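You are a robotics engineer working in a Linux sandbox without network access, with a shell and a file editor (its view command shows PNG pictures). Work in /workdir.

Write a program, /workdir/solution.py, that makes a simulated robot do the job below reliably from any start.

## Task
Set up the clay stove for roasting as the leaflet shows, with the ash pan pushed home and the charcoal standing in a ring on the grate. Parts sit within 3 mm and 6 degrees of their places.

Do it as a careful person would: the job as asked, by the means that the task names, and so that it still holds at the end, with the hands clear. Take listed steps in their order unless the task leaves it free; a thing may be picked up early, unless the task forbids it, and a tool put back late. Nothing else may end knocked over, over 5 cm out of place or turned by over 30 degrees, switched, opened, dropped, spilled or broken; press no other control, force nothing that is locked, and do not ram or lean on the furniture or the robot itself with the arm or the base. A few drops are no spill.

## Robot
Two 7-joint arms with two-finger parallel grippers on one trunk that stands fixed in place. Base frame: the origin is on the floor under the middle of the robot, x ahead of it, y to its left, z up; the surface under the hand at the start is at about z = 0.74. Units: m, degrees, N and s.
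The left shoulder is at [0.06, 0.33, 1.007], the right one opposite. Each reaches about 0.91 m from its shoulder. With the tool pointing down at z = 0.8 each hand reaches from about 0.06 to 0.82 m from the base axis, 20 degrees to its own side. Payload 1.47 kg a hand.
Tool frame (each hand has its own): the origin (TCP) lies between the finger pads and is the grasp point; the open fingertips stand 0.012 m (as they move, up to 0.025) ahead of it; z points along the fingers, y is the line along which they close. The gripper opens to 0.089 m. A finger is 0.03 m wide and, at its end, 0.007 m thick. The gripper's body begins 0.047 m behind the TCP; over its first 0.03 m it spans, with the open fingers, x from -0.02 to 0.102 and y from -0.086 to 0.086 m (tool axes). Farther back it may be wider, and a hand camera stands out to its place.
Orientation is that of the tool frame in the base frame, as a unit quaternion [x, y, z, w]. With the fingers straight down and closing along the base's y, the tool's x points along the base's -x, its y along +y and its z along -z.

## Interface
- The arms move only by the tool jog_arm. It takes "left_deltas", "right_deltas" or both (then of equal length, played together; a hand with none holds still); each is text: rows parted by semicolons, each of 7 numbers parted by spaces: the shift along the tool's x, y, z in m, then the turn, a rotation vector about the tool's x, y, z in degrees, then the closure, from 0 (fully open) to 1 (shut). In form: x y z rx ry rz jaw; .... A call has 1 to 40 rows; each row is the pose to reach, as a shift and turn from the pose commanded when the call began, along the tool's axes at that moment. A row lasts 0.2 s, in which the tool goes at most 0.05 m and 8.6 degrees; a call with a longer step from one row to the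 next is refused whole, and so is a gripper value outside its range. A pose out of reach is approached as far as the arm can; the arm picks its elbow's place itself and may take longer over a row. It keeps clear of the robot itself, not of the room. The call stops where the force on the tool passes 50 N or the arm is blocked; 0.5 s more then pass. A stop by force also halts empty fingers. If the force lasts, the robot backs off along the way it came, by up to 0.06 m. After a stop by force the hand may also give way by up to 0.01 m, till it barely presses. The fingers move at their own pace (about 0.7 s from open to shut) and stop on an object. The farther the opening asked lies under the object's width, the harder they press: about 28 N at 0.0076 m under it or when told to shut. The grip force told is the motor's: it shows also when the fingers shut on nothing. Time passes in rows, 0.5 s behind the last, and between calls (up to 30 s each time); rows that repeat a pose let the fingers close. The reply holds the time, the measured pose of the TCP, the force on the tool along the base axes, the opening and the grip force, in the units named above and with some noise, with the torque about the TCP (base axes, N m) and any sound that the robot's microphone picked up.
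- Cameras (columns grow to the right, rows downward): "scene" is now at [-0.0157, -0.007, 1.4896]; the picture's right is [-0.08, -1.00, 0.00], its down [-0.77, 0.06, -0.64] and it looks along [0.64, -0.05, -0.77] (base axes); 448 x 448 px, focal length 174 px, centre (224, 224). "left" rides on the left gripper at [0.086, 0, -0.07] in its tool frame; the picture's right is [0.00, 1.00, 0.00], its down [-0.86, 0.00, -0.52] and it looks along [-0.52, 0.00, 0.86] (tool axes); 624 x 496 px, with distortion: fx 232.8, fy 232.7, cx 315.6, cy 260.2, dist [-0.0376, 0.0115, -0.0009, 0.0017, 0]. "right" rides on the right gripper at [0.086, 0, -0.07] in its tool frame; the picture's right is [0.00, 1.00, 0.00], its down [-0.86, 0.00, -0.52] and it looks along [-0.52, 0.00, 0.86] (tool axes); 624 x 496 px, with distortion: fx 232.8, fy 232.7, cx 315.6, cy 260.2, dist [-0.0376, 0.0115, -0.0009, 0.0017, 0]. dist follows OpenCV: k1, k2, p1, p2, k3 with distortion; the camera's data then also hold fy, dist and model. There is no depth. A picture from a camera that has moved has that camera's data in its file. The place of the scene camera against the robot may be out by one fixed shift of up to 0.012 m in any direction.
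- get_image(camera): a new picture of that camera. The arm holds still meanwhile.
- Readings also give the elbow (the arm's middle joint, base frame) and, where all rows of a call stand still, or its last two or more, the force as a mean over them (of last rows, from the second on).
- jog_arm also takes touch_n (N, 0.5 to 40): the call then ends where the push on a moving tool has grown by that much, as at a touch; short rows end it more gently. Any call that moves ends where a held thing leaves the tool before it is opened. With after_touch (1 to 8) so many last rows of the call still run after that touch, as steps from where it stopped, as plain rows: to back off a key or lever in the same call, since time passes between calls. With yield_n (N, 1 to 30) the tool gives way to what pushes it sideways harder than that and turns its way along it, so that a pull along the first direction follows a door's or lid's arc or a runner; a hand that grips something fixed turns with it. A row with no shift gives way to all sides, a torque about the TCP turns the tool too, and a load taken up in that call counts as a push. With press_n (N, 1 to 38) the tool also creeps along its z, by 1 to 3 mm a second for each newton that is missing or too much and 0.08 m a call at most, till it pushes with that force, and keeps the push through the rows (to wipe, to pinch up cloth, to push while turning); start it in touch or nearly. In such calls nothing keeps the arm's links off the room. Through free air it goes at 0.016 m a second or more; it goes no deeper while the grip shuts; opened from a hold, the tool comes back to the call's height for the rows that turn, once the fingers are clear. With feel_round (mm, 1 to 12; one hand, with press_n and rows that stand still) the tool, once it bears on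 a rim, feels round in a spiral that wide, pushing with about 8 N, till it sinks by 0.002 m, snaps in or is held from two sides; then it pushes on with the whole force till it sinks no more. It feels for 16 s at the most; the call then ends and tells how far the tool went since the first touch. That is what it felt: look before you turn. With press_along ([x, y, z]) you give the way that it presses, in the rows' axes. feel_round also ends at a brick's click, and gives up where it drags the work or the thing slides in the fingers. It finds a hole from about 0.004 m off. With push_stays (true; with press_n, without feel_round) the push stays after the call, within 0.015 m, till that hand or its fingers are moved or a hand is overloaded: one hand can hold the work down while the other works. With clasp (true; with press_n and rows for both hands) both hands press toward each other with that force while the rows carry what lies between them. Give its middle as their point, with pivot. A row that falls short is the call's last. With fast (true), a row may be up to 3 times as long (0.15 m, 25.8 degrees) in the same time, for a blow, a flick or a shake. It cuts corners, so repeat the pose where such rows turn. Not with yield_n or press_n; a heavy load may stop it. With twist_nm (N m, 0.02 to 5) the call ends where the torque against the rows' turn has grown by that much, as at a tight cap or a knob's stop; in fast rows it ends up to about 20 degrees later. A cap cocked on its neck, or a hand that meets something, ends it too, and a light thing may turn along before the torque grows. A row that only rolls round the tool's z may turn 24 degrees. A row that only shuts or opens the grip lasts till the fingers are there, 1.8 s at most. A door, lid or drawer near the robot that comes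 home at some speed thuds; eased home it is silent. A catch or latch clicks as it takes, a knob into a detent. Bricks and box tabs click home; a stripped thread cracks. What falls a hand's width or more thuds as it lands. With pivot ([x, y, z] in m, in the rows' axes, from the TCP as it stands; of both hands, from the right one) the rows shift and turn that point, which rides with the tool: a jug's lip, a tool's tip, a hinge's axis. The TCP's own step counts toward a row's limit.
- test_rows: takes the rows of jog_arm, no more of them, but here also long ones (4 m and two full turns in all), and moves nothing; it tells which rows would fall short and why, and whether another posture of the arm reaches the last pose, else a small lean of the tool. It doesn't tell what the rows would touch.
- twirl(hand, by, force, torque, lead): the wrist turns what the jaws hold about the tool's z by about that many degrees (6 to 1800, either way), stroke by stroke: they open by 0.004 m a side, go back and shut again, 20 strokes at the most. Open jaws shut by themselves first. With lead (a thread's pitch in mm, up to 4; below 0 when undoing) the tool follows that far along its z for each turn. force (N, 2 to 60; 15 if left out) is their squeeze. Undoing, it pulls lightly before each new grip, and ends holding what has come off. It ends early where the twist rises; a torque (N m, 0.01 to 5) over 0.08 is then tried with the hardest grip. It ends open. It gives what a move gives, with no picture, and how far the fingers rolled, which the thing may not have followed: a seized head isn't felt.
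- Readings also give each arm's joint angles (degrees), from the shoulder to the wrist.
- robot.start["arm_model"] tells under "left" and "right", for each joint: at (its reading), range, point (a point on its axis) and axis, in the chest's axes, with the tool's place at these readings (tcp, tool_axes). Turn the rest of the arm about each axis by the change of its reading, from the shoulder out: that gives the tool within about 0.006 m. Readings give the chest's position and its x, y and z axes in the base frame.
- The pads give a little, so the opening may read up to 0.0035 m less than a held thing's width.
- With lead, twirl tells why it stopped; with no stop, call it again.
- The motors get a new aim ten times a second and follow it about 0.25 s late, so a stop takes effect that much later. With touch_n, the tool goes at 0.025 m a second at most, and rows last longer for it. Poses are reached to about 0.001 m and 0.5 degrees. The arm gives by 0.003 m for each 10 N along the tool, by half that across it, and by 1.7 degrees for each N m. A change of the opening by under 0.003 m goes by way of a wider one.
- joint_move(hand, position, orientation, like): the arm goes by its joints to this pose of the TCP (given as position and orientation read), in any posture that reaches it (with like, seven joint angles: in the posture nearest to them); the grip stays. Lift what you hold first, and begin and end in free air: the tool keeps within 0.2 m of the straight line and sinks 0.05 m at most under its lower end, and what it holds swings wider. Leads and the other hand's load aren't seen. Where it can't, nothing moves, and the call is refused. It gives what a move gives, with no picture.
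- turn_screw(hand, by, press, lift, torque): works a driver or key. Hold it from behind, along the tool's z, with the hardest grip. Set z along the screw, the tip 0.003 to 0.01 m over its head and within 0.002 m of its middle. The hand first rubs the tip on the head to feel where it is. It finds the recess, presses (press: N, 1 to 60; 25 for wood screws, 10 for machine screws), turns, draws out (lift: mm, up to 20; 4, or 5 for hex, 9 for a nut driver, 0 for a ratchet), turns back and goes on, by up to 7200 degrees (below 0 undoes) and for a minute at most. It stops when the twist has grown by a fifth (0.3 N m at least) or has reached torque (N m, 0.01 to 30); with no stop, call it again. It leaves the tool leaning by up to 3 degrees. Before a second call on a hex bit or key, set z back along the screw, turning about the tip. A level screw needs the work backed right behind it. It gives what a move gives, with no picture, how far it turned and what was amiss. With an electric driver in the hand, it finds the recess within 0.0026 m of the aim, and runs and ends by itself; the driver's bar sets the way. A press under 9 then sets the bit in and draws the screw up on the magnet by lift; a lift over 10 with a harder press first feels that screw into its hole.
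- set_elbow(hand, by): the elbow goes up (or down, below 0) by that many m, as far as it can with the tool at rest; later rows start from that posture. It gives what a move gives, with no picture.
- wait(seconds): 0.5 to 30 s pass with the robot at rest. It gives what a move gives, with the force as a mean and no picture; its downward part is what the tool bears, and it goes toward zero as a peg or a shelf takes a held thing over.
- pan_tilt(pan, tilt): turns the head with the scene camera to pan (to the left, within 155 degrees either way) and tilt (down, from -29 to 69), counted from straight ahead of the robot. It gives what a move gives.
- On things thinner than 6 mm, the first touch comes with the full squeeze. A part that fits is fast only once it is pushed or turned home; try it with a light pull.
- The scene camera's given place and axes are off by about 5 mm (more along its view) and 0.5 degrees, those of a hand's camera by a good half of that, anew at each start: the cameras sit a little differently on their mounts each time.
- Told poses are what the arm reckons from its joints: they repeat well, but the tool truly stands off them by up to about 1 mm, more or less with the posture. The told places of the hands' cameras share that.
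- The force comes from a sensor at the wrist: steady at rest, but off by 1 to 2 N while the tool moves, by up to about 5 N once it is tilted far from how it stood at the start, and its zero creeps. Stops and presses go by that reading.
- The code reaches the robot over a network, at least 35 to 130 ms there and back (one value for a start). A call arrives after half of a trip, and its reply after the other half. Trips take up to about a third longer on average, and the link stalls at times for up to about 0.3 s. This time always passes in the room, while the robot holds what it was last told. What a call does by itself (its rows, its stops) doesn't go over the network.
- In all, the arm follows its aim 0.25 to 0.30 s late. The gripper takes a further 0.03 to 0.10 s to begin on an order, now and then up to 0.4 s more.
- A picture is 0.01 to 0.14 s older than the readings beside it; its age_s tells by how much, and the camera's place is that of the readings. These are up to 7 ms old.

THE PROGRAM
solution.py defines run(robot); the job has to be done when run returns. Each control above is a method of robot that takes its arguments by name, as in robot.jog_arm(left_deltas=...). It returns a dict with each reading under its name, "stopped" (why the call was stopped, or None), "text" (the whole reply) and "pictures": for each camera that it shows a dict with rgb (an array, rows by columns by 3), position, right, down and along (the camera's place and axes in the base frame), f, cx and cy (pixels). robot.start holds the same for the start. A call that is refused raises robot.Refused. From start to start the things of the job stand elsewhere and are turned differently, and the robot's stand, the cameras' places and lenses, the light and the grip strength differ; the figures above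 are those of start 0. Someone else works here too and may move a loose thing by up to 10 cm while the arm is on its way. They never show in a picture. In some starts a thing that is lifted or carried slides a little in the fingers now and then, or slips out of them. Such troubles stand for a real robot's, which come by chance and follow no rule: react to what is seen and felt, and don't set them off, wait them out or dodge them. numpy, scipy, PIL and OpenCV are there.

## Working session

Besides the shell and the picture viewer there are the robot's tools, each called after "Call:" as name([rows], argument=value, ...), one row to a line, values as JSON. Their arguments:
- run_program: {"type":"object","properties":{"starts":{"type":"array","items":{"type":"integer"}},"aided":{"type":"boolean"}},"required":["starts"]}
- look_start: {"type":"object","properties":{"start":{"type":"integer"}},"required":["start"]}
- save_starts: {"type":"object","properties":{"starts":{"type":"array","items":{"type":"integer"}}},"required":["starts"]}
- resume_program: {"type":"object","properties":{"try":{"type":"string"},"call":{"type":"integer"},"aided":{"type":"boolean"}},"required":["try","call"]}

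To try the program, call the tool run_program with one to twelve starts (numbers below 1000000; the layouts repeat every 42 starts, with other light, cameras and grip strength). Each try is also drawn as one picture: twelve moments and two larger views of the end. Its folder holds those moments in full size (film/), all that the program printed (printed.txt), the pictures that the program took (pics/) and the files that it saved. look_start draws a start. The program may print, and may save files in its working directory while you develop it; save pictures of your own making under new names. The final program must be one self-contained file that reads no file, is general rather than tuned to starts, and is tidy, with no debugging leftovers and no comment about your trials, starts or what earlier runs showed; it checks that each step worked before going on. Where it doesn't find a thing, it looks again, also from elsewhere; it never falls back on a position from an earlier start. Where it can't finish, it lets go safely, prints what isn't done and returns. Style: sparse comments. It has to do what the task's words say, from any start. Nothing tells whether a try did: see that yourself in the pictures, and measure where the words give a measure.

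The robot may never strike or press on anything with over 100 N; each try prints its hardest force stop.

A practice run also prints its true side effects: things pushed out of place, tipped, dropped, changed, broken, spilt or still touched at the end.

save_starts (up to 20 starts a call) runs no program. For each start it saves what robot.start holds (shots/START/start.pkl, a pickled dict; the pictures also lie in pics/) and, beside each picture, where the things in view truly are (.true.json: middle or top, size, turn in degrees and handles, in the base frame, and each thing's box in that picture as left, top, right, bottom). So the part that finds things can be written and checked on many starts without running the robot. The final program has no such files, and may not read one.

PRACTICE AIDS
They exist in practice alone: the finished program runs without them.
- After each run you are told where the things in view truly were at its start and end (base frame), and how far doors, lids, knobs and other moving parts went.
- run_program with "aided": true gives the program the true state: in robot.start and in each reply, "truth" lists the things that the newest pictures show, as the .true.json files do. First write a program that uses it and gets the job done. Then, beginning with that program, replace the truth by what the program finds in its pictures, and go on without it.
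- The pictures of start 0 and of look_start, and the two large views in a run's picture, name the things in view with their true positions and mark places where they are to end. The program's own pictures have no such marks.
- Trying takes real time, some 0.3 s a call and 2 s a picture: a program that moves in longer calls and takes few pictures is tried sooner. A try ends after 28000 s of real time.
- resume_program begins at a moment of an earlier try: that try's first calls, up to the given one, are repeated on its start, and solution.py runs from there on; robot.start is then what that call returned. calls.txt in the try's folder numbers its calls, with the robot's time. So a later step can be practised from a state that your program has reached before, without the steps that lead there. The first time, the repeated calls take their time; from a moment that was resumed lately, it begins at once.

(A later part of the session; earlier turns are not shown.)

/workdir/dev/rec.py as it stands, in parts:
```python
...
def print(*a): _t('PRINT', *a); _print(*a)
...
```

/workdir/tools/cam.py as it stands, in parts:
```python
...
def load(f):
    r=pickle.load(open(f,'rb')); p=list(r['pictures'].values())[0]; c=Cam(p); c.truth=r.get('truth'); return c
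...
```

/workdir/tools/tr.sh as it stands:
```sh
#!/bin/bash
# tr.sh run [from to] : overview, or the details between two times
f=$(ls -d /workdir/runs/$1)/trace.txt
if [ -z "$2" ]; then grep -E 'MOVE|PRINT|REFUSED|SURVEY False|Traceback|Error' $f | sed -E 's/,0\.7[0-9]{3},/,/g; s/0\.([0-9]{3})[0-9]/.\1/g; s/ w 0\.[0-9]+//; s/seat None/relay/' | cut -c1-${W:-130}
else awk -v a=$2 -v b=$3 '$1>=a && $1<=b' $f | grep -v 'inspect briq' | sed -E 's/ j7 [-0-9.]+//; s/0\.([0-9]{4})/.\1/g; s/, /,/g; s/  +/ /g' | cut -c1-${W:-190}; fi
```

Call:
run_program(starts=[1008,1009,1010,1011,1012,1013,1014,1015,1016,1017,1018,1019])

```text
start 1008: the program ran to its end; ended at 645 s after 315 calls; force stops 0; side effects: none; picture: runs/034_start1008/film.png
truly, at the start (base frame, m): clay stove middle [0.625, -0.083, 0.821], turned -90.0 degrees; ash pan middle [0.67, 0.133, 0.758], turned -93.0 degrees; clay grate middle [0.694, 0.26, 0.762], turned -93.0 degrees; charcoal briquette middle [0.612, 0.45, 0.767], turned 40.0 degrees; charcoal briquette middle [0.573, 0.318, 0.772], turned 68.0 degrees; charcoal briquette middle [0.778, 0.013, 0.767], turned -94.0 degrees; charcoal briquette middle [0.446, 0.376, 0.767], turned -178.0 degrees; charcoal briquette middle [0.541, 0.193, 0.772], turned 104.0 degrees; charcoal briquette middle [0.489, -0.078, 0.767], turned -168.0 degrees; pot rest middle [0.363, -0.346, 0.752], turned 41.0 degrees; pot rest middle [0.592, -0.253, 0.752], turned -171.0 degrees; pot rest middle [0.438, -0.311, 0.752], turned -159.0 degrees; round grill middle [0.635, -0.423, 0.759], turned 63.0 degrees; charcoal tray middle [0.604, 0.219, 0.747], turned -93.0 degrees
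truly, at the end (base frame, m): clay stove middle [0.625, -0.083, 0.821], turned -90.0 degrees; ash pan middle [0.576, -0.083, 0.767], turned -90.0 degrees; charcoal briquette middle [0.661, -0.063, 0.854], turned 150.0 degrees; charcoal briquette middle [0.661, -0.104, 0.854], turned -90.0 degrees; charcoal briquette middle [0.625, -0.124, 0.854], turned -150.0 degrees; charcoal briquette middle [0.625, -0.042, 0.854], turned 90.0 degrees; pot rest middle [0.713, -0.082, 0.902], turned -169.0 degrees; pot rest middle [0.582, -0.159, 0.902], turned -145.0 degrees; round grill middle [0.625, -0.083, 0.928], turned -90.0 degrees
The stove is set up.

start 1009: the program ran to its end; ended at 586 s after 291 calls; force stops 0; side effects: none; picture: runs/034_start1009/film.png
truly, at the start (base frame, m): clay stove middle [0.739, -0.052, 0.821], turned -165.0 degrees; ash pan middle [0.691, 0.142, 0.758], turned -90.0 degrees; clay grate middle [0.71, 0.27, 0.762], turned -90.0 degrees; charcoal briquette middle [0.591, 0.247, 0.772], turned -140.0 degrees; charcoal briquette middle [0.475, 0.061, 0.767], turned 17.0 degrees; charcoal briquette middle [0.408, 0.366, 0.767], turned 123.0 degrees; charcoal briquette middle [0.544, 0.423, 0.767], turned 45.0 degrees; charcoal briquette middle [0.44, -0.106, 0.767], turned -155.0 degrees; charcoal briquette middle [0.398, 0.072, 0.767], turned 121.0 degrees; pot rest middle [0.525, -0.202, 0.752], turned -175.0 degrees; pot rest middle [0.409, -0.18, 0.752], turned 40.0 degrees; pot rest middle [0.473, -0.609, 0.752], turned 178.0 degrees; round grill middle [0.64, -0.469, 0.759], turned -23.0 degrees; charcoal tray middle [0.622, 0.225, 0.747], turned -90.0 degrees
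truly, at the end (base frame, m): clay stove middle [0.535, -0.032, 0.821], turned -176.0 degrees; ash pan middle [0.531, 0.017, 0.767], turned -176.0 degrees; clay grate middle [0.536, -0.033, 0.832], turned -57.0 degrees; charcoal briquette middle [0.512, 0.002, 0.854], turned -176.0 degrees; charcoal briquette middle [0.494, -0.035, 0.854], turned 63.0 degrees; charcoal briquette middle [0.576, -0.031, 0.854], turned 124.0 degrees; charcoal briquette middle [0.517, -0.068, 0.854], turned 124.0 degrees; charcoal briquette middle [0.558, -0.065, 0.854], turned 4.0 degrees; charcoal briquette middle [0.553, 0.005, 0.854], turned -116.0 degrees; pot rest middle [0.542, -0.119, 0.902], turned -14.0 degrees; pot rest middle [0.456, 0.007, 0.902], turned -135.0 degrees; pot rest middle [0.608, 0.017, 0.902], turned -35.0 degrees; round grill middle [0.537, -0.031, 0.928], turned 4.0 degrees
Looking again, as the briquette is not where it was.
The stove is set up.

start 1010: the program ran to its end; ended at 638 s after 327 calls; force stops 0; side effects: none; picture: runs/034_start1010/film.png
truly, at the start (base frame, m): clay stove middle [0.655, -0.006, 0.821], turned -17.0 degrees; ash pan middle [0.848, -0.01, 0.753], turned 16.0 degrees; clay grate middle [0.719, 0.335, 0.762], turned -87.0 degrees; charcoal briquette middle [0.531, 0.168, 0.772], turned 79.0 degrees; charcoal briquette middle [0.614, 0.214, 0.772], turned -51.0 degrees; charcoal briquette middle [0.498, 0.472, 0.767], turned -82.0 degrees; charcoal briquette middle [0.413, 0.223, 0.767], turned 168.0 degrees; charcoal briquette middle [0.533, 0.235, 0.772], turned 48.0 degrees; charcoal briquette middle [0.471, 0.289, 0.767], turned -177.0 degrees; pot rest middle [0.491, -0.147, 0.752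], turned -109.0 degrees; pot rest middle [0.522, -0.337, 0.757], turned 111.0 degrees; pot rest middle [0.659, -0.228, 0.752], turned -123.0 degrees; round grill middle [0.713, -0.371, 0.759], turned -88.0 degrees
truly, at the end (base frame, m): clay stove middle [0.482, 0.022, 0.821], turned -12.0 degrees; ash pan middle [0.474, -0.027, 0.767], turned -12.0 degrees; clay grate middle [0.483, 0.022, 0.832], turned -12.0 degrees; charcoal briquette middle [0.522, 0.013, 0.854], turned 48.0 degrees; charcoal briquette middle [0.443, 0.031, 0.854], turned -12.0 degrees; charcoal briquette middle [0.47, 0.061, 0.854], turned -13.0 degrees; charcoal briquette middle [0.455, -0.009, 0.854], turned -12.0 degrees; charcoal briquette middle [0.51, 0.052, 0.854], turned -12.0 degrees; charcoal briquette middle [0.495, -0.017, 0.854], turned 168.0 degrees; pot rest middle [0.547, -0.037, 0.902], turned 10.0 degrees; pot rest middle [0.399, -0.005, 0.902], turned 93.0 degrees; pot rest middle [0.501, 0.108, 0.902], turned 18.0 degrees; round grill middle [0.482, 0.022, 0.928], turned -12.0 degrees
Looking again, as the briquette is not where it was.
The stove is set up.

start 1011: the program ran to its end; ended at 616 s after 298 calls; force stops 0; side effects: none; picture: runs/034_start1011/film.png
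truly, at the start (base frame, m): clay stove middle [0.651, -0.039, 0.821], turned 91.0 degrees; ash pan middle [0.678, 0.141, 0.758], turned -90.0 degrees; clay grate middle [0.697, 0.269, 0.762], turned -90.0 degrees; charcoal briquette middle [0.503, 0.441, 0.767], turned -95.0 degrees; charcoal briquette middle [0.67, 0.439, 0.767], turned -139.0 degrees; charcoal briquette middle [0.501, 0.051, 0.767], turned 126.0 degrees; charcoal briquette middle [0.548, 0.27, 0.772], turned 93.0 degrees; charcoal briquette middle [0.548, 0.184, 0.772], turned -40.0 degrees; charcoal briquette middle [0.462, -0.069, 0.767], turned -104.0 degrees; pot rest middle [0.681, -0.257, 0.752], turned -151.0 degrees; pot rest middle [0.556, -0.256, 0.752], turned -28.0 degrees; pot rest middle [0.606, -0.605, 0.752], turned 25.0 degrees; round grill middle [0.667, -0.425, 0.759], turned -90.0 degrees; charcoal tray middle [0.609, 0.224, 0.747], turned -90.0 degrees; grill tray middle [0.622, -0.425, 0.747], turned -90.0 degrees
truly, at the end (base frame, m): clay stove middle [0.528, -0.016, 0.821], turned 20.0 degrees; ash pan middle [0.545, -0.063, 0.767], turned 20.0 degrees; clay grate middle [0.527, -0.016, 0.832], turned -40.0 degrees; charcoal briquette middle [0.521, -0.057, 0.854], turned -40.0 degrees; charcoal briquette middle [0.566, -0.002, 0.854], turned -160.0 degrees; charcoal briquette middle [0.489, -0.03, 0.854], turned -100.0 degrees; charcoal briquette middle [0.495, 0.01, 0.854], turned 80.0 degrees; charcoal briquette middle [0.534, 0.024, 0.854], turned -40.0 degrees; charcoal briquette middle [0.559, -0.042, 0.854], turned -40.0 degrees; pot rest middle [0.615, -0.031, 0.902], turned -134.0 degrees; pot rest middle [0.472, -0.084, 0.902], turned -10.0 degrees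; round grill middle [0.528, -0.015, 0.928], turned 20.0 degrees
The stove is set up.

start 1012: the program ran to its end; ended at 915 s after 435 calls; force stops 0; side effects: none; picture: runs/034_start1012/film.png
truly, at the start (base frame, m): clay stove middle [0.613, -0.131, 0.821], turned -90.0 degrees; ash pan middle [0.717, 0.197, 0.758], turned -87.0 degrees; clay grate middle [0.639, 0.323, 0.762], turned -67.0 degrees; charcoal briquette middle [0.395, 0.364, 0.767], turned -49.0 degrees; charcoal briquette middle [0.845, -0.006, 0.767], turned 43.0 degrees; charcoal briquette middle [0.484, 0.059, 0.767], turned 25.0 degrees; charcoal briquette middle [0.582, 0.08, 0.767], turned 160.0 degrees; charcoal briquette middle [0.505, 0.331, 0.772], turned -72.0 degrees; charcoal briquette middle [0.416, 0.079, 0.767], turned 119.0 degrees; pot rest middle [0.676, -0.286, 0.759], turned -127.0 degrees; pot rest middle [0.425, -0.169, 0.752], turned -73.0 degrees; pot rest middle [0.371, -0.321, 0.752], turned -179.0 degrees; round grill middle [0.641, -0.382, 0.759], turned 1.0 degrees; grill tray middle [0.642, -0.427, 0.747], turned 1.0 degrees
truly, at the end (base frame, m): clay stove middle [0.614, -0.131, 0.821], turned -90.0 degrees; ash pan middle [0.564, -0.129, 0.767], turned -90.0 degrees; charcoal briquette middle [0.579, -0.151, 0.854], turned 150.0 degrees; charcoal briquette middle [0.614, -0.09, 0.854], turned -30.0 degrees; charcoal briquette middle [0.65, -0.151, 0.854], turned -150.0 degrees; charcoal briquette middle [0.649, -0.109, 0.854], turned -30.0 degrees; charcoal briquette middle [0.614, -0.17, 0.854], turned 30.0 degrees; pot rest middle [0.701, -0.13, 0.902], turned -13.0 degrees; pot rest middle [0.57, -0.207, 0.902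], turned 59.0 degrees; round grill middle [0.614, -0.13, 0.928], turned -89.0 degrees
Looking again, as the briquette is not where it was.
Looking again, as a thing slipped out of the right hand.
The stove is set up.

start 1013: the program ran to its end; ended at 605 s after 308 calls; force stops 0; side effects: none; picture: runs/034_start1013/film.png
truly, at the start (base frame, m): clay stove middle [0.608, 0.307, 0.821], turned -178.0 degrees; ash pan middle [0.732, 0.546, 0.758], turned -90.0 degrees; clay grate middle [0.75, 0.674, 0.762], turned -90.0 degrees; charcoal briquette middle [0.59, 0.458, 0.767], turned 88.0 degrees; charcoal briquette middle [0.537, 0.531, 0.772], turned -139.0 degrees; charcoal briquette middle [0.457, 0.372, 0.767], turned 71.0 degrees; charcoal briquette middle [0.571, 0.682, 0.772], turned 10.0 degrees; charcoal briquette middle [0.384, 0.387, 0.767], turned -115.0 degrees; pot rest middle [0.471, -0.076, 0.757], turned -107.0 degrees; pot rest middle [0.42, 0.213, 0.752], turned -71.0 degrees; pot rest middle [0.47, 0.097, 0.757], turned -96.0 degrees; round grill middle [0.636, -0.014, 0.759], turned -9.0 degrees
truly, at the end (base frame, m): clay stove middle [0.576, 0.276, 0.821], turned 174.0 degrees; ash pan middle [0.58, 0.326, 0.767], turned 174.0 degrees; clay grate middle [0.576, 0.276, 0.832], turned -67.0 degrees; charcoal briquette middle [0.558, 0.313, 0.854], turned -66.0 degrees; charcoal briquette middle [0.534, 0.281, 0.854], turned 174.0 degrees; charcoal briquette middle [0.552, 0.243, 0.854], turned -126.0 degrees; charcoal briquette middle [0.592, 0.239, 0.854], turned 54.0 degrees; charcoal briquette middle [0.617, 0.271, 0.854], turned -6.0 degrees; charcoal briquette middle [0.6, 0.309, 0.854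], turned -6.0 degrees; pot rest middle [0.567, 0.189, 0.902], turned -171.0 degrees; pot rest middle [0.656, 0.312, 0.902], turned -136.0 degrees; pot rest middle [0.505, 0.327, 0.902], turned 159.0 degrees; round grill middle [0.577, 0.276, 0.928], turned -6.0 degrees; red napkin middle [0.483, -0.508, 0.757], its own corners [[0.414, -0.429, 0.741], [0.411, -0.582, 0.741], [0.549, -0.557, 0.741], [0.531, -0.419, 0.743]], 28% lying open
The stove is set up.

start 1014: the program ran to its end; ended at 626 s after 299 calls; force stops 0; side effects: none; picture: runs/034_start1014/film.png
truly, at the start (base frame, m): clay stove middle [0.651, -0.057, 0.821], turned 5.0 degrees; ash pan middle [0.776, 0.159, 0.753], turned -104.0 degrees; clay grate middle [0.652, 0.354, 0.762], turned 116.0 degrees; charcoal briquette middle [0.329, 0.341, 0.767], turned -115.0 degrees; charcoal briquette middle [0.342, 0.242, 0.767], turned 110.0 degrees; charcoal briquette middle [0.471, 0.16, 0.767], turned 17.0 degrees; charcoal briquette middle [0.473, 0.533, 0.767], turned 91.0 degrees; charcoal briquette middle [0.613, 0.111, 0.767], turned 19.0 degrees; charcoal briquette middle [0.545, 0.162, 0.767], turned 46.0 degrees; pot rest middle [0.354, -0.16, 0.752], turned 40.0 degrees; pot rest middle [0.396, -0.211, 0.752], turned 37.0 degrees; pot rest middle [0.505, -0.138, 0.752], turned 157.0 degrees; round grill middle [0.667, -0.325, 0.759], turned -90.0 degrees
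truly, at the end (base frame, m): clay stove middle [0.544, -0.024, 0.821], turned 7.0 degrees; ash pan middle [0.549, -0.073, 0.767], turned 7.0 degrees; clay grate middle [0.545, -0.024, 0.832], turned -174.0 degrees; charcoal briquette middle [0.529, -0.062, 0.854], turned -53.0 degrees; charcoal briquette middle [0.585, -0.02, 0.854], turned 66.0 degrees; charcoal briquette middle [0.569, -0.057, 0.854], turned 126.0 degrees; charcoal briquette middle [0.52, 0.008, 0.854], turned -174.0 degrees; charcoal briquette middle [0.504, -0.028, 0.854], turned 7.0 degrees; charcoal briquette middle [0.56, 0.013, 0.854], turned -53.0 degrees; pot rest middle [0.533, 0.063, 0.902], turned -175.0 degrees; pot rest middle [0.473, -0.077, 0.902], turned -178.0 degrees; pot rest middle [0.625, -0.058, 0.902], turned 164.0 degrees; round grill middle [0.545, -0.024, 0.928], turned 6.0 degrees
The stove is set up.

start 1015: the program ran to its end; ended at 613 s after 304 calls; force stops 0; side effects: none; picture: runs/034_start1015/film.png
truly, at the start (base frame, m): clay stove middle [0.629, 0.021, 0.821], turned 1.0 degrees; ash pan middle [0.735, 0.227, 0.758], turned -83.0 degrees; clay grate middle [0.738, 0.356, 0.762], turned -83.0 degrees; charcoal briquette middle [0.629, 0.357, 0.772], turned 25.0 degrees; charcoal briquette middle [0.456, -0.007, 0.767], turned 148.0 degrees; charcoal briquette middle [0.556, 0.51, 0.767], turned -150.0 degrees; charcoal briquette middle [0.359, 0.165, 0.767], turned -147.0 degrees; charcoal briquette middle [0.337, 0.264, 0.767], turned 179.0 degrees; charcoal briquette middle [0.398, 0.089, 0.767], turned -86.0 degrees; pot rest middle [0.388, -0.07, 0.752], turned 148.0 degrees; pot rest middle [0.741, -0.139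, 0.752], turned -174.0 degrees; pot rest middle [0.533, -0.159, 0.752], turned 81.0 degrees; round grill middle [0.655, -0.317, 0.759], turned -90.0 degrees; grill tray middle [0.622, -0.325, 0.747], turned -90.0 degrees
truly, at the end (base frame, m): clay stove middle [0.566, 0.012, 0.821], turned 17.0 degrees; ash pan middle [0.581, -0.036, 0.767], turned 17.0 degrees; clay grate middle [0.566, 0.012, 0.832], turned 19.0 degrees; charcoal briquette middle [0.576, 0.051, 0.854], turned 77.0 degrees; charcoal briquette middle [0.557, -0.029, 0.854], turned 136.0 degrees; charcoal briquette middle [0.597, -0.017, 0.854], turned 137.0 degrees; charcoal briquette middle [0.606, 0.023, 0.854], turned -163.0 degrees; charcoal briquette middle [0.527, 0.0, 0.854], turned 137.0 degrees; charcoal briquette middle [0.536, 0.039, 0.854], turned -43.0 degrees; pot rest middle [0.54, 0.095, 0.902], turned -76.0 degrees; pot rest middle [0.652, -0.008, 0.902], turned 179.0 degrees; pot rest middle [0.505, -0.052, 0.902], turned 138.0 degrees; round grill middle [0.567, 0.012, 0.928], turned 16.0 degrees
Looking again, as a thing slipped out of the left hand.
The stove is set up.

start 1016: the program ran to its end; ended at 572 s after 290 calls; force stops 0; side effects: none; picture: runs/034_start1016/film.png
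truly, at the start (base frame, m): clay stove middle [0.547, 0.044, 0.821], turned -58.0 degrees; ash pan middle [0.876, 0.126, 0.753], turned -59.0 degrees; clay grate middle [0.774, 0.349, 0.762], turned 39.0 degrees; charcoal briquette middle [0.439, 0.282, 0.767], turned 121.0 degrees; charcoal briquette middle [0.431, 0.385, 0.767], turned -127.0 degrees; charcoal briquette middle [0.609, 0.442, 0.772], turned -166.0 degrees; charcoal briquette middle [0.551, 0.42, 0.772], turned 122.0 degrees; charcoal briquette middle [0.747, 0.152, 0.767], turned 172.0 degrees; charcoal briquette middle [0.564, 0.225, 0.767], turned 58.0 degrees; pot rest middle [0.65, -0.458, 0.752], turned 7.0 degrees; pot rest middle [0.74, -0.103, 0.752], turned 127.0 degrees; pot rest middle [0.414, -0.182, 0.752], turned -70.0 degrees; round grill middle [0.696, -0.258, 0.759], turned 2.0 degrees
truly, at the end (base frame, m): clay stove middle [0.547, 0.044, 0.821], turned -58.0 degrees; ash pan middle [0.505, 0.018, 0.767], turned -58.0 degrees; clay grate middle [0.546, 0.044, 0.832], turned 2.0 degrees; charcoal briquette middle [0.506, 0.043, 0.854], turned 62.0 degrees; charcoal briquette middle [0.525, 0.079, 0.854], turned 2.0 degrees; charcoal briquette middle [0.527, 0.008, 0.854], turned -118.0 degrees; charcoal briquette middle [0.588, 0.045, 0.854], turned 62.0 degrees; charcoal briquette middle [0.569, 0.009, 0.854], turned -178.0 degrees; charcoal briquette middle [0.566, 0.08, 0.854], turned 2.0 degrees; pot rest middle [0.621, 0.091, 0.902], turned 167.0 degrees; pot rest middle [0.55, -0.043, 0.902], turned 49.0 degrees; pot rest middle [0.47, 0.086, 0.902], turned 70.0 degrees; round grill middle [0.548, 0.044, 0.928], turned -58.0 degrees
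The stove is set up.

start 1017: the program ran to its end; ended at 1142 s after 549 calls; force stops 0; side effects: none; picture: runs/034_start1017/film.png
truly, at the start (base frame, m): clay stove middle [0.709, 0.044, 0.821], turned 100.0 degrees; ash pan middle [0.691, 0.242, 0.758], turned -90.0 degrees; clay grate middle [0.622, 0.355, 0.762], turned -85.0 degrees; charcoal briquette middle [0.612, 0.489, 0.767], turned 9.0 degrees; charcoal briquette middle [0.359, 0.31, 0.767], turned -175.0 degrees; charcoal briquette middle [0.503, 0.24, 0.772], turned -62.0 degrees; charcoal briquette middle [0.458, 0.162, 0.767], turned -78.0 degrees; charcoal briquette middle [0.55, 0.156, 0.767], turned 150.0 degrees; charcoal briquette middle [0.469, 0.097, 0.767], turned 107.0 degrees; pot rest middle [0.502, -0.16, 0.752], turned 34.0 degrees; pot rest middle [0.499, -0.354, 0.757], turned 136.0 degrees; pot rest middle [0.582, -0.164, 0.752], turned -79.0 degrees; round grill middle [0.636, -0.354, 0.759], turned -88.0 degrees; grill tray middle [0.591, -0.355, 0.747], turned -88.0 degrees
truly, at the end (base frame, m): clay stove middle [0.569, 0.0, 0.821], turned 22.0 degrees; ash pan middle [0.587, -0.046, 0.767], turned 22.0 degrees; clay grate middle [0.57, -0.001, 0.832], turned 22.0 degrees; charcoal briquette middle [0.537, 0.025, 0.854], turned 142.0 degrees; charcoal briquette middle [0.564, -0.041, 0.854], turned -98.0 degrees; charcoal briquette middle [0.602, -0.025, 0.854], turned -38.0 degrees; charcoal briquette middle [0.575, 0.04, 0.854], turned -38.0 degrees; charcoal briquette middle [0.607, 0.014, 0.854], turned 82.0 degrees; charcoal briquette middle [0.532, -0.015, 0.854], turned -98.0 degrees; pot rest middle [0.516, -0.069, 0.902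], turned 152.0 degrees; pot rest middle [0.656, -0.012, 0.902], turned -101.0 degrees; pot rest middle [0.536, 0.081, 0.902], turned 17.0 degrees; round grill middle [0.57, 0.0, 0.928], turned 23.0 degrees
Looking again, as a thing slipped out of the left hand.
Looking again, as a thing slipped out of the left hand.
Looking again, as the briquette is not where it was.
Looking again, as the briquette is not where it was.
The stove is set up.

start 1018: the program ran to its end; ended at 654 s after 322 calls; force stops 0; side effects: none; picture: runs/034_start1018/film.png
truly, at the start (base frame, m): clay stove middle [0.5, 0.05, 0.821], turned -7.0 degrees; ash pan middle [0.708, 0.271, 0.758], turned -94.0 degrees; clay grate middle [0.71, 0.407, 0.762], turned 31.0 degrees; charcoal briquette middle [0.588, 0.576, 0.767], turned 69.0 degrees; charcoal briquette middle [0.561, 0.453, 0.772], turned -36.0 degrees; charcoal briquette middle [0.411, 0.277, 0.767], turned 89.0 degrees; charcoal briquette middle [0.508, 0.358, 0.772], turned 96.0 degrees; charcoal briquette middle [0.33, 0.297, 0.767], turned -114.0 degrees; charcoal briquette middle [0.403, 0.422, 0.767], turned 15.0 degrees; pot rest middle [0.341, 0.021, 0.752], turned 14.0 degrees; pot rest middle [0.656, -0.008, 0.752], turned -80.0 degrees; pot rest middle [0.374, -0.143, 0.752], turned -105.0 degrees; round grill middle [0.582, -0.299, 0.759], turned -20.0 degrees
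truly, at the end (base frame, m): clay stove middle [0.5, 0.05, 0.821], turned -7.0 degrees; ash pan middle [0.493, 0.001, 0.767], turned -7.0 degrees; clay grate middle [0.499, 0.05, 0.832], turned -4.0 degrees; charcoal briquette middle [0.484, 0.089, 0.854], turned 113.0 degrees; charcoal briquette middle [0.475, 0.018, 0.854], turned -68.0 degrees; charcoal briquette middle [0.54, 0.045, 0.854], turned 112.0 degrees; charcoal briquette middle [0.515, 0.012, 0.854], turned -127.0 degrees; charcoal briquette middle [0.459, 0.055, 0.854], turned -127.0 degrees; charcoal briquette middle [0.523, 0.083, 0.854], turned 113.0 degrees; pot rest middle [0.511, 0.138, 0.902], turned -53.0 degrees; pot rest middle [0.569, -0.003, 0.902], turned -93.0 degrees; pot rest middle [0.418, 0.017, 0.902], turned 69.0 degrees; round grill middle [0.5, 0.051, 0.928], turned -8.0 degrees
Looking again, as a thing slipped out of the left hand.
Looking again, as the briquette is not where it was.
The stove is set up.

start 1019: the program ran to its end; ended at 581 s after 291 calls; force stops 0; side effects: none; picture: runs/034_start1019/film.png
truly, at the start (base frame, m): clay stove middle [0.647, 0.065, 0.821], turned 23.0 degrees; ash pan middle [0.713, 0.365, 0.758], turned -95.0 degrees; clay grate middle [0.742, 0.491, 0.762], turned -95.0 degrees; charcoal briquette middle [0.584, 0.439, 0.772], turned 37.0 degrees; charcoal briquette middle [0.583, 0.362, 0.772], turned -16.0 degrees; charcoal briquette middle [0.419, 0.607, 0.767], turned -100.0 degrees; charcoal briquette middle [0.573, 0.263, 0.767], turned 178.0 degrees; charcoal briquette middle [0.44, 0.231, 0.767], turned 112.0 degrees; charcoal briquette middle [0.42, -0.026, 0.767], turned 34.0 degrees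; pot rest middle [0.572, -0.377, 0.752], turned 163.0 degrees; pot rest middle [0.378, -0.113, 0.752], turned 163.0 degrees; pot rest middle [0.524, -0.43, 0.752], turned -34.0 degrees; round grill middle [0.68, -0.212, 0.759], turned -179.0 degrees; grill tray middle [0.622, -0.225, 0.747], turned -90.0 degrees
truly, at the end (base frame, m): clay stove middle [0.622, 0.103, 0.821], turned 13.0 degrees; ash pan middle [0.633, 0.054, 0.767], turned 13.0 degrees; clay grate middle [0.622, 0.103, 0.832], turned -107.0 degrees; charcoal briquette middle [0.634, 0.142, 0.854], turned 13.0 degrees; charcoal briquette middle [0.583, 0.092, 0.854], turned 13.0 degrees; charcoal briquette middle [0.651, 0.073, 0.854], turned -47.0 degrees; charcoal briquette middle [0.594, 0.132, 0.854], turned 13.0 degrees; charcoal briquette middle [0.61, 0.063, 0.854], turned 73.0 degrees; charcoal briquette middle [0.662, 0.112, 0.854], turned 13.0 degrees; pot rest middle [0.558, 0.044, 0.902], turned -24.0 degrees; round grill middle [0.622, 0.104, 0.928], turned -167.0 degrees; red napkin middle [0.483, -0.708, 0.757], its own corners [[0.414, -0.629, 0.741], [0.411, -0.782, 0.741], [0.55, -0.757, 0.741], [0.531, -0.619, 0.743]], 28% lying open
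Looking again, as the briquette is not where it was.
The stove is set up.
```

```bash
cd /workdir; cat > tools/check.py <<'EOF'
import sys,numpy as np
H=dict(P=767,G=832,B=854,R=902,L=928)
for line in open(sys.argv[1]):
    if not line.strip(): continue
    k,rest=line.split(':'); it=[t.split() for t in rest.split(';')]
    sx,sy,sa=map(float,it[0][1:4]); rot=np.exp(1j*np.radians(sa)); worst={}; n={}; yaw=0
    seats=dict(P=[-49j],G=[0],L=[0],B=list(41*np.exp(1j*np.radians(np.arange(0,360,60)))),R=list(87.5*np.exp(1j*np.radians([90,210,330]))))
    for t in it[1:]:
        c=t[0]; p=(complex(float(t[1]),float(t[2]))-complex(sx,sy))/rot
        j=int(np.argmin([abs(p-s) for s in seats[c]])); e=abs(p-seats[c].pop(j)); worst[c]=max(worst.get(c,0),e); n[c]=n.get(c,0)+1
        if c!='R':
            per=dict(P=360,G=60,B=60,L=180)[c]; yaw=max(yaw,abs((float(t[3])-sa+per/2)%per-per/2))
    print(k,' '.join(f'{c}{n[c]} {worst[c]:.1f}' for c in worst),'yaw',yaw,'| unlisted',{c:len(s) for c,s in seats.items() if s})
EOF
cat > /tmp/e34 <<'EOF'
1008: S 625 -83 -90; P 576 -83 -90; B 661 -63 150; B 661 -104 -90; B 625 -124 -150; B 625 -42 90; R 713 -82; R 582 -159; L 625 -83 -90
1009: S 535 -32 -176; P 531 17 -176; G 536 -33 -57; B 512 2 -176; B 494 -35 63; B 576 -31 124; B 517 -68 124; B 558 -65 4; B 553 5 -116; R 542 -119; R 456 7; R 608 17; L 537 -31 4
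1010: S 482 22 -12; P 474 -27 -12; G 483 22 -12; B 522 13 48; B 443 31 -12; B 470 61 -13; B 455 -9 -12; B 510 52 -12; B 495 -17 168; R 547 -37; R 399 -5; R 501 108; L 482 22 -12
1011: S 528 -16 20; P 545 -63 20; G 527 -16 -40; B 521 -57 -40; B 566 -2 -160; B 489 -30 -100; B 495 10 80; B 534 24 -40; B 559 -42 -40; R 615 -31; R 472 -84; L 528 -15 20
1012: S 614 -131 -90; P 564 -129 -90; B 579 -151 150; B 614 -90 -30; B 650 -151 -150; B 649 -109 -30; B 614 -170 30; R 701 -130; R 570 -207; L 614 -130 -89
1013: S 576 276 174; P 580 326 174; G 576 276 -67; B 558 313 -66; B 534 281 174; B 552 243 -126; B 592 239 54; B 617 271 -6; B 600 309 -6; R 567 189; R 656 312; R 505 327; L 577 276 -6
1014: S 544 -24 7; P 549 -73 7; G 545 -24 -174; B 529 -62 -53; B 585 -20 66; B 569 -57 126; B 520 8 -174; B 504 -28 7; B 560 13 -53; R 533 63; R 473 -77; R 625 -58; L 545 -24 6
1015: S 566 12 17; P 581 -36 17; G 566 12 19; B 576 51 77; B 557 -29 136; B 597 -17 137; B 606 23 -163; B 527 0 137; B 536 39 -43; R 540 95; R 652 -8; R 505 -52; L 567 12 16
1016: S 547 44 -58; P 505 18 -58; G 546 44 2; B 506 43 62; B 525 79 2; B 527 8 -118; B 588 45 62; B 569 9 -178; B 566 80 2; R 621 91; R 550 -43; R 470 86; L 548 44 -58
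1017: S 569 0 22; P 587 -46 22; G 570 -1 22; B 537 25 142; B 564 -41 -98; B 602 -25 -38; B 575 40 -38; B 607 14 82; B 532 -15 -98; R 516 -69; R 656 -12; R 536 81; L 570 0 23
1018: S 500 50 -7; P 493 1 -7; G 499 50 -4; B 484 89 113; B 475 18 -68; B 540 45 112; B 515 12 -127; B 459 55 -127; B 523 83 113; R 511 138; R 569 -3; R 418 17; L 500 51 -8
1019: S 622 103 13; P 633 54 13; G 622 103 -107; B 634 142 13; B 583 92 13; B 651 73 -47; B 594 132 13; B 610 63 73; B 662 112 13; R 558 44; L 622 104 -167
EOF
python tools/check.py /tmp/e34; ls runs/034_start1008/pics | tail -6; cat > tools/lastpics.py <<'EOF'
import sys,glob,cv2,numpy as np,json
tiles=[]
for d in sorted(glob.glob(f'/workdir/runs/{sys.argv[1]}_start*')):
    fs=sorted(f for f in glob.glob(d+'/pics/*.png') if 'scene' not in f)
    f=fs[-1]; im=cv2.imread(f); c=json.load(open(f[:-4]+'.json'))
    rgb=im.astype(float); red=cv2.GaussianBlur(((rgb[...,2]-rgb[...,0])/(rgb.sum(-1)+40)>0.2).astype(np.float32),(0,0),40); red[:,:150]=red[:,-150:]=0; red[:110]=red[-110:]=0
    t=cv2.resize(im[260-125:260+125,315-125:315+125],(320,320),interpolation=cv2.INTER_CUBIC)
    cv2.putText(t,d.split('start')[1],(4,16),0,.55,(0,255,255),2); tiles.append(t)
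while len(tiles)%4: tiles.append(np.zeros_like(tiles[0]))
cv2.imwrite(f'/workdir/v/last_{sys.argv[1]}.png',np.vstack([np.hstack(tiles[i:i+4]) for i in range(0,len(tiles),4)]))
EOF
python tools/lastpics.py 034
```

```text
1008 P1 0.0 B4 0.7 R2 1.1 L1 0.0 yaw 0 | unlisted {'G': 1, 'B': 2, 'R': 1}
1009 P1 0.6 G1 1.4 B6 1.9 R3 0.9 L1 2.2 yaw 1.0 | unlisted {}
1010 P1 2.4 G1 1.0 B6 1.2 R3 0.9 L1 0.0 yaw 1.0 | unlisted {}
1011 P1 1.0 G1 1.0 B6 1.6 R2 1.0 L1 1.0 yaw 0 | unlisted {'R': 1}
1012 P1 2.2 B5 2.0 R2 1.1 L1 1.0 yaw 1.0 | unlisted {'G': 1, 'B': 1, 'R': 1}
1013 P1 1.7 G1 0.0 B6 1.4 R3 0.5 L1 1.0 yaw 1.0 | unlisted {}
1014 P1 1.0 G1 1.0 B6 1.2 R3 1.2 L1 1.0 yaw 1.0 | unlisted {}
1015 P1 1.3 G1 0.0 B6 1.5 R3 1.3 L1 1.0 yaw 2.0 | unlisted {}
1016 P1 0.4 G1 1.0 B6 0.8 R3 1.0 L1 1.0 yaw 0 | unlisted {}
1017 P1 0.7 G1 1.4 B6 1.4 R3 0.9 L1 1.0 yaw 1.0 | unlisted {}
1018 P1 1.1 G1 1.0 B6 1.7 R3 1.9 L1 1.0 yaw 3.0 | unlisted {}
1019 P1 1.3 G1 0.0 B6 2.0 R1 0.7 L1 1.0 yaw 0 | unlisted {'R': 2}
347_right.json
347_right.png
353_right.json
353_right.png
359_right.json
359_right.png
```

View /workdir/v/last_034.png

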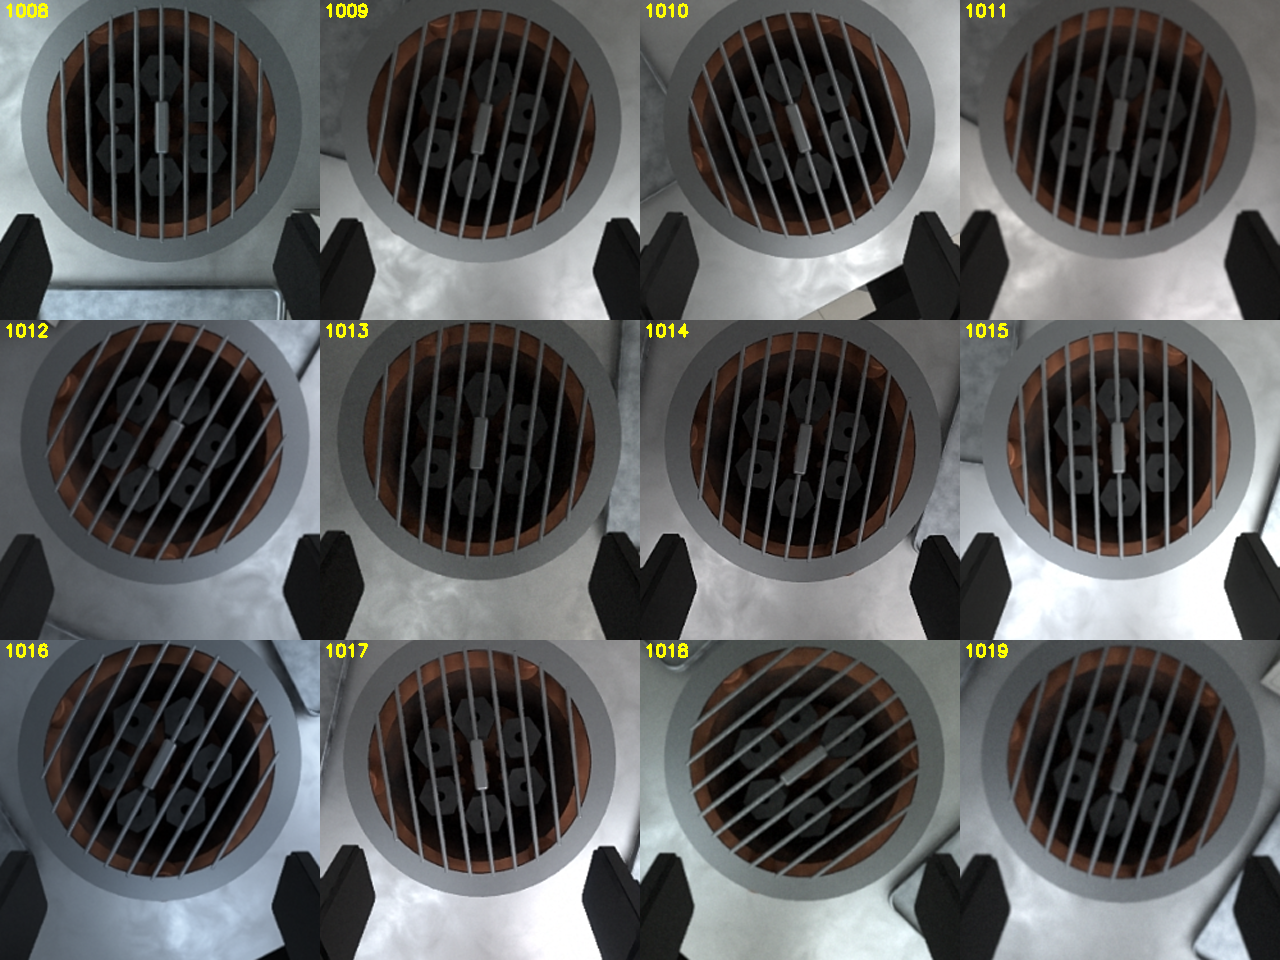

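```bash
cd /workdir; cat tools/final.py; for r in 025 026 027 028; do python tools/final.py $r; done 2>&1 | cut -c1-120
```

```text
import sys,glob,pickle,numpy as np
sys.path.insert(0,'/workdir/tools')
from data import *
m=module()
K={'ash pan':m.PAN,'clay grate':m.GRATE,'charcoal briquette':m.BRIQUETTE,'pot rest':m.REST,'round grill':m.GRILL}
for r in sorted(sum((glob.glob(f'/workdir/runs/{p}*/log.pkl') for p in sys.argv[1:]),[])):
    L=pickle.load(open(r,'rb')); E={}
    for v in L['views'][::-1]:
        T=v['truth'] or []; S=[t for t in T if t['name']=='clay stove']
        if not S: continue
        S=tpose(m,S[0])
        for t in T:
            if t['name'] not in K or 'foot_top_z' not in t: continue
            P=m.inverse(S)@tpose(m,t); k=K[t['name']]
            s=min((s for s in m.SEATS if s.kind is k),key=lambda s:m.apart(s.pose[:3,3],P[:3,3])); d=P[:3,3]-s.pose[:3,3]
            if np.linalg.norm(d)<.015: E.setdefault(m.SEATS.index(s),(d*1000,0 if k is m.REST else m.wrap(m.yaw_of(P)-m.yaw_of(s.pose),k.period),t.get('tilt')))
    def f(idx): return max((np.linalg.norm(E[i][0]) for i in idx if i in E),default=-1)
    print(r.split('/')[-2],len(E),'pan',np.round(E[0][0],1) if 0 in E else None,'grate %.1f briq %.1f rest %.1f grill %.1f'%(f([1]),f(range(2,8)),f(range(8,11)),f([11])),'yaw',max((abs(round(e[1])) for e in E.values()),default=0),'tilt',max((e[2] or 0 for e in E.values()),default=0))
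025_start2 12 pan [0. 0. 0.] grate 1.0 briq 2.3 rest 1.8 grill 1.0 yaw 5 tilt 0
025_start24 12 pan [ 0.3 -0.2  0. ] grate 1.4 briq 1.2 rest 0.7 grill 1.0 yaw 6 tilt 0
025_start27 8 pan [ 0.7 -0.7  0. ] grate 1.4 briq 3.2 rest -1.0 grill -1.0 yaw 1 tilt 0
025_start32 10 pan [-1.4 -0.   0. ] grate 1.4 briq 1.4 rest 1.7 grill -1.0 yaw 4 tilt 0
025_start41 12 pan [-1.2 -1.1  0. ] grate 1.0 briq 2.2 rest 1.3 grill 1.0 yaw 2 tilt 0
025_start8 12 pan [-1.6 -0.7  0. ] grate 1.0 briq 2.7 rest 0.7 grill 2.0 yaw 1 tilt 0
026_start14 10 pan [-0.8 -0.2  0. ] grate 1.0 briq 2.6 rest 0.4 grill -1.0 yaw 7 tilt 0
026_start2 12 pan [ 0.7 -0.   0. ] grate 0.0 briq 1.5 rest 1.1 grill 1.0 yaw 1 tilt 0
026_start24 12 pan [ 0.3 -0.2  0. ] grate 1.0 briq 1.9 rest 1.3 grill 1.4 yaw 2 tilt 0
026_start27 12 pan [0.7 0.1 0. ] grate 1.0 briq 2.2 rest 1.0 grill 1.4 yaw 6 tilt 0
026_start32 12 pan [-0.5 -1.   0. ] grate 1.0 briq 1.5 rest 1.1 grill 1.4 yaw 2 tilt 0
026_start36 12 pan [ 1.1 -0.   0. ] grate 1.0 briq 2.3 rest 1.0 grill 1.0 yaw 2 tilt 0
027_start103 12 pan [ 0.5 -1.   0. ] grate 0.0 briq 1.6 rest 1.4 grill 1.0 yaw 0 tilt 0
027_start105 12 pan [ 0.  -0.7  0. ] grate 1.0 briq 1.4 rest 1.6 grill 1.0 yaw 1 tilt 0
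027_start111 12 pan [ 2.  -0.3  0. ] grate 1.0 briq 1.5 rest 1.2 grill 0.0 yaw 1 tilt 0
027_start125 12 pan [-1.5 -1.   0. ] grate 1.0 briq 2.1 rest 1.5 grill 1.0 yaw 1 tilt 180
027_start2 12 pan [-0.1 -0.5  0. ] grate 1.4 briq 1.9 rest 1.2 grill 2.0 yaw 1 tilt 0
027_start30 12 pan [-1.1 -0.   0. ] grate 1.4 briq 1.4 rest 1.7 grill 1.4 yaw 1 tilt 0
027_start36 12 pan [ 1.1 -0.   0. ] grate 0.0 briq 2.2 rest 1.9 grill 1.0 yaw 1 tilt 0
027_start37 10 pan [-0.3 -1.3  0. ] grate 1.0 briq 1.5 rest 1.1 grill -1.0 yaw 1 tilt 0
027_start94 12 pan [ 0.1 -1.4  0. ] grate 1.0 briq 1.7 rest 1.6 grill 1.0 yaw 1 tilt 0
027_start98 12 pan [-0.9 -0.7  0. ] grate 1.0 briq 2.0 rest 1.0 grill 1.0 yaw 1 tilt 0
028_start125 12 pan [-2.6  0.1  0. ] grate 1.0 briq 2.0 rest 1.7 grill 1.0 yaw 1 tilt 180
028_start14 12 pan [-1.4 -0.6  0. ] grate 1.0 briq 1.7 rest 1.0 grill 0.0 yaw 0 tilt 0
028_start20 12 pan [ 0.5 -0.6  0. ] grate 0.0 briq 1.4 rest 1.1 grill 1.0 yaw 1 tilt 0
028_start27 12 pan [ 1.4 -0.8  0. ] grate 1.4 briq 1.7 rest 1.6 grill 1.0 yaw 1 tilt 0
028_start60 12 pan [-0.2  0.1  0. ] grate 0.0 briq 1.5 rest 1.0 grill 1.0 yaw 1 tilt 0
028_start7 12 pan [ 0.3 -1.3  0. ] grate 1.4 briq 1.8 rest 0.8 grill 1.4 yaw 1 tilt 0
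```

```bash
cd /workdir; for r in 00 01 020 021 022 023 024 031; do python tools/final.py $r 2>/dev/null; done | grep -o "^[0-9_a-z]* [0-9]* pan \[[^]]*\]" | awk '{gsub(/\[/,"",$0); print $4}' | sort -n | tr '\n' ' '; echo; bash tools/tr.sh 028_start125 | grep -A32 "MOVE ash pan.*seat 0" | cut -c1-170 | tail -24
```

```text
-1.1 -1. -0.8 -0.7 -0.7 -0.7 -0.5 -0.4 -0.4 -0.2 -0.2 -0.2 -0.1 0. 0.1 0.1 0.1 0.2 0.2 0.3 0.4 0.6 0.7 0.8 1.4 1.4 1.6 3.2 
 223.3 MOVE ash pan  right (.430,-.193,0.0) -> (.423,.012,2.7) seat 0 pitch 28 cost 0.2 1.8s
 278.5 MOVE grate  left (.728,.378,45.2) -> (.421,.062,.815,-117.2) seat 1 pitch 0 cost 0.4 0.2s
 326.6 MOVE briquette  left (.445,.220,3.6) -> (.398,.097,.828,-57.1) seat 4 pitch 15 cost 1.2 0.1s
 356.6 MOVE briquette  right (.605,-.068,0.0) -> (.443,.027,.828,-177.1) seat 7 pitch 0 cost 0.9 0.2s
 375.1 PRINT Looking again, as a thing slipped out of the right hand.
 408.9 MOVE briquette  left (.600,.255,32.2) -> (.462,.065,.828,2.9) seat 2 pitch 0 cost 0.7 0.1s
 451.1 MOVE briquette  right (.355,-.218,-0.4) -> (.401,.025,.828,62.9) seat 6 pitch 15 cost 1.4 0.2s
 487.9 MOVE briquette  left (.465,.372,2.8) -> (.440,.097,.828,62.8) seat 3 pitch 0 cost 1.6 0.1s
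 525.1 MOVE briquette  left (.633,.610,23.6) -> (.444,.027,.828,-57.1) seat 7 pitch 0 cost 1.6 0.1s
 559.3 MOVE briquette LYING right (.569,.003,133.0) -> (.605,-.045,60.0) relay pitch 45 cost 7.1 0.1s
 583.8    REFUSED joint_move it found no way there; nothing moved
 609.4 MOVE briquette  left (.605,-.045,60.0) -> (.379,.059,.828,62.9) seat 5 pitch 0 cost 1.7 0.1s
 643.9 MOVE pot rest  right (.533,-.124,-3.8) -> (.498,.021,.890,142.9) seat 10 pitch 0 cost 0.1 0.4s
 681.3 MOVE pot rest  right (.689,-.112,-2.0) -> (.347,.014,.890,62.7) seat 9 pitch 15 cost 0.5 0.2s
 718.0 MOVE pot rest  right (.507,-.270,2.0) -> (.430,-.220,0.0) relay pitch 15 cost 2.3 0.3s
 754.7 MOVE pot rest  right (.430,-.220,0.0) -> (.416,.148,.890,142.8) seat 8 pitch 0 cost 0.7 0.4s
 787.9 MOVE grill  right (.702,-.295,86.8) -> (.421,.061,.914,-177.2) seat 11 pitch 0 cost 0.4 0.0s
 821.8 PRINT The stove is set up.
```

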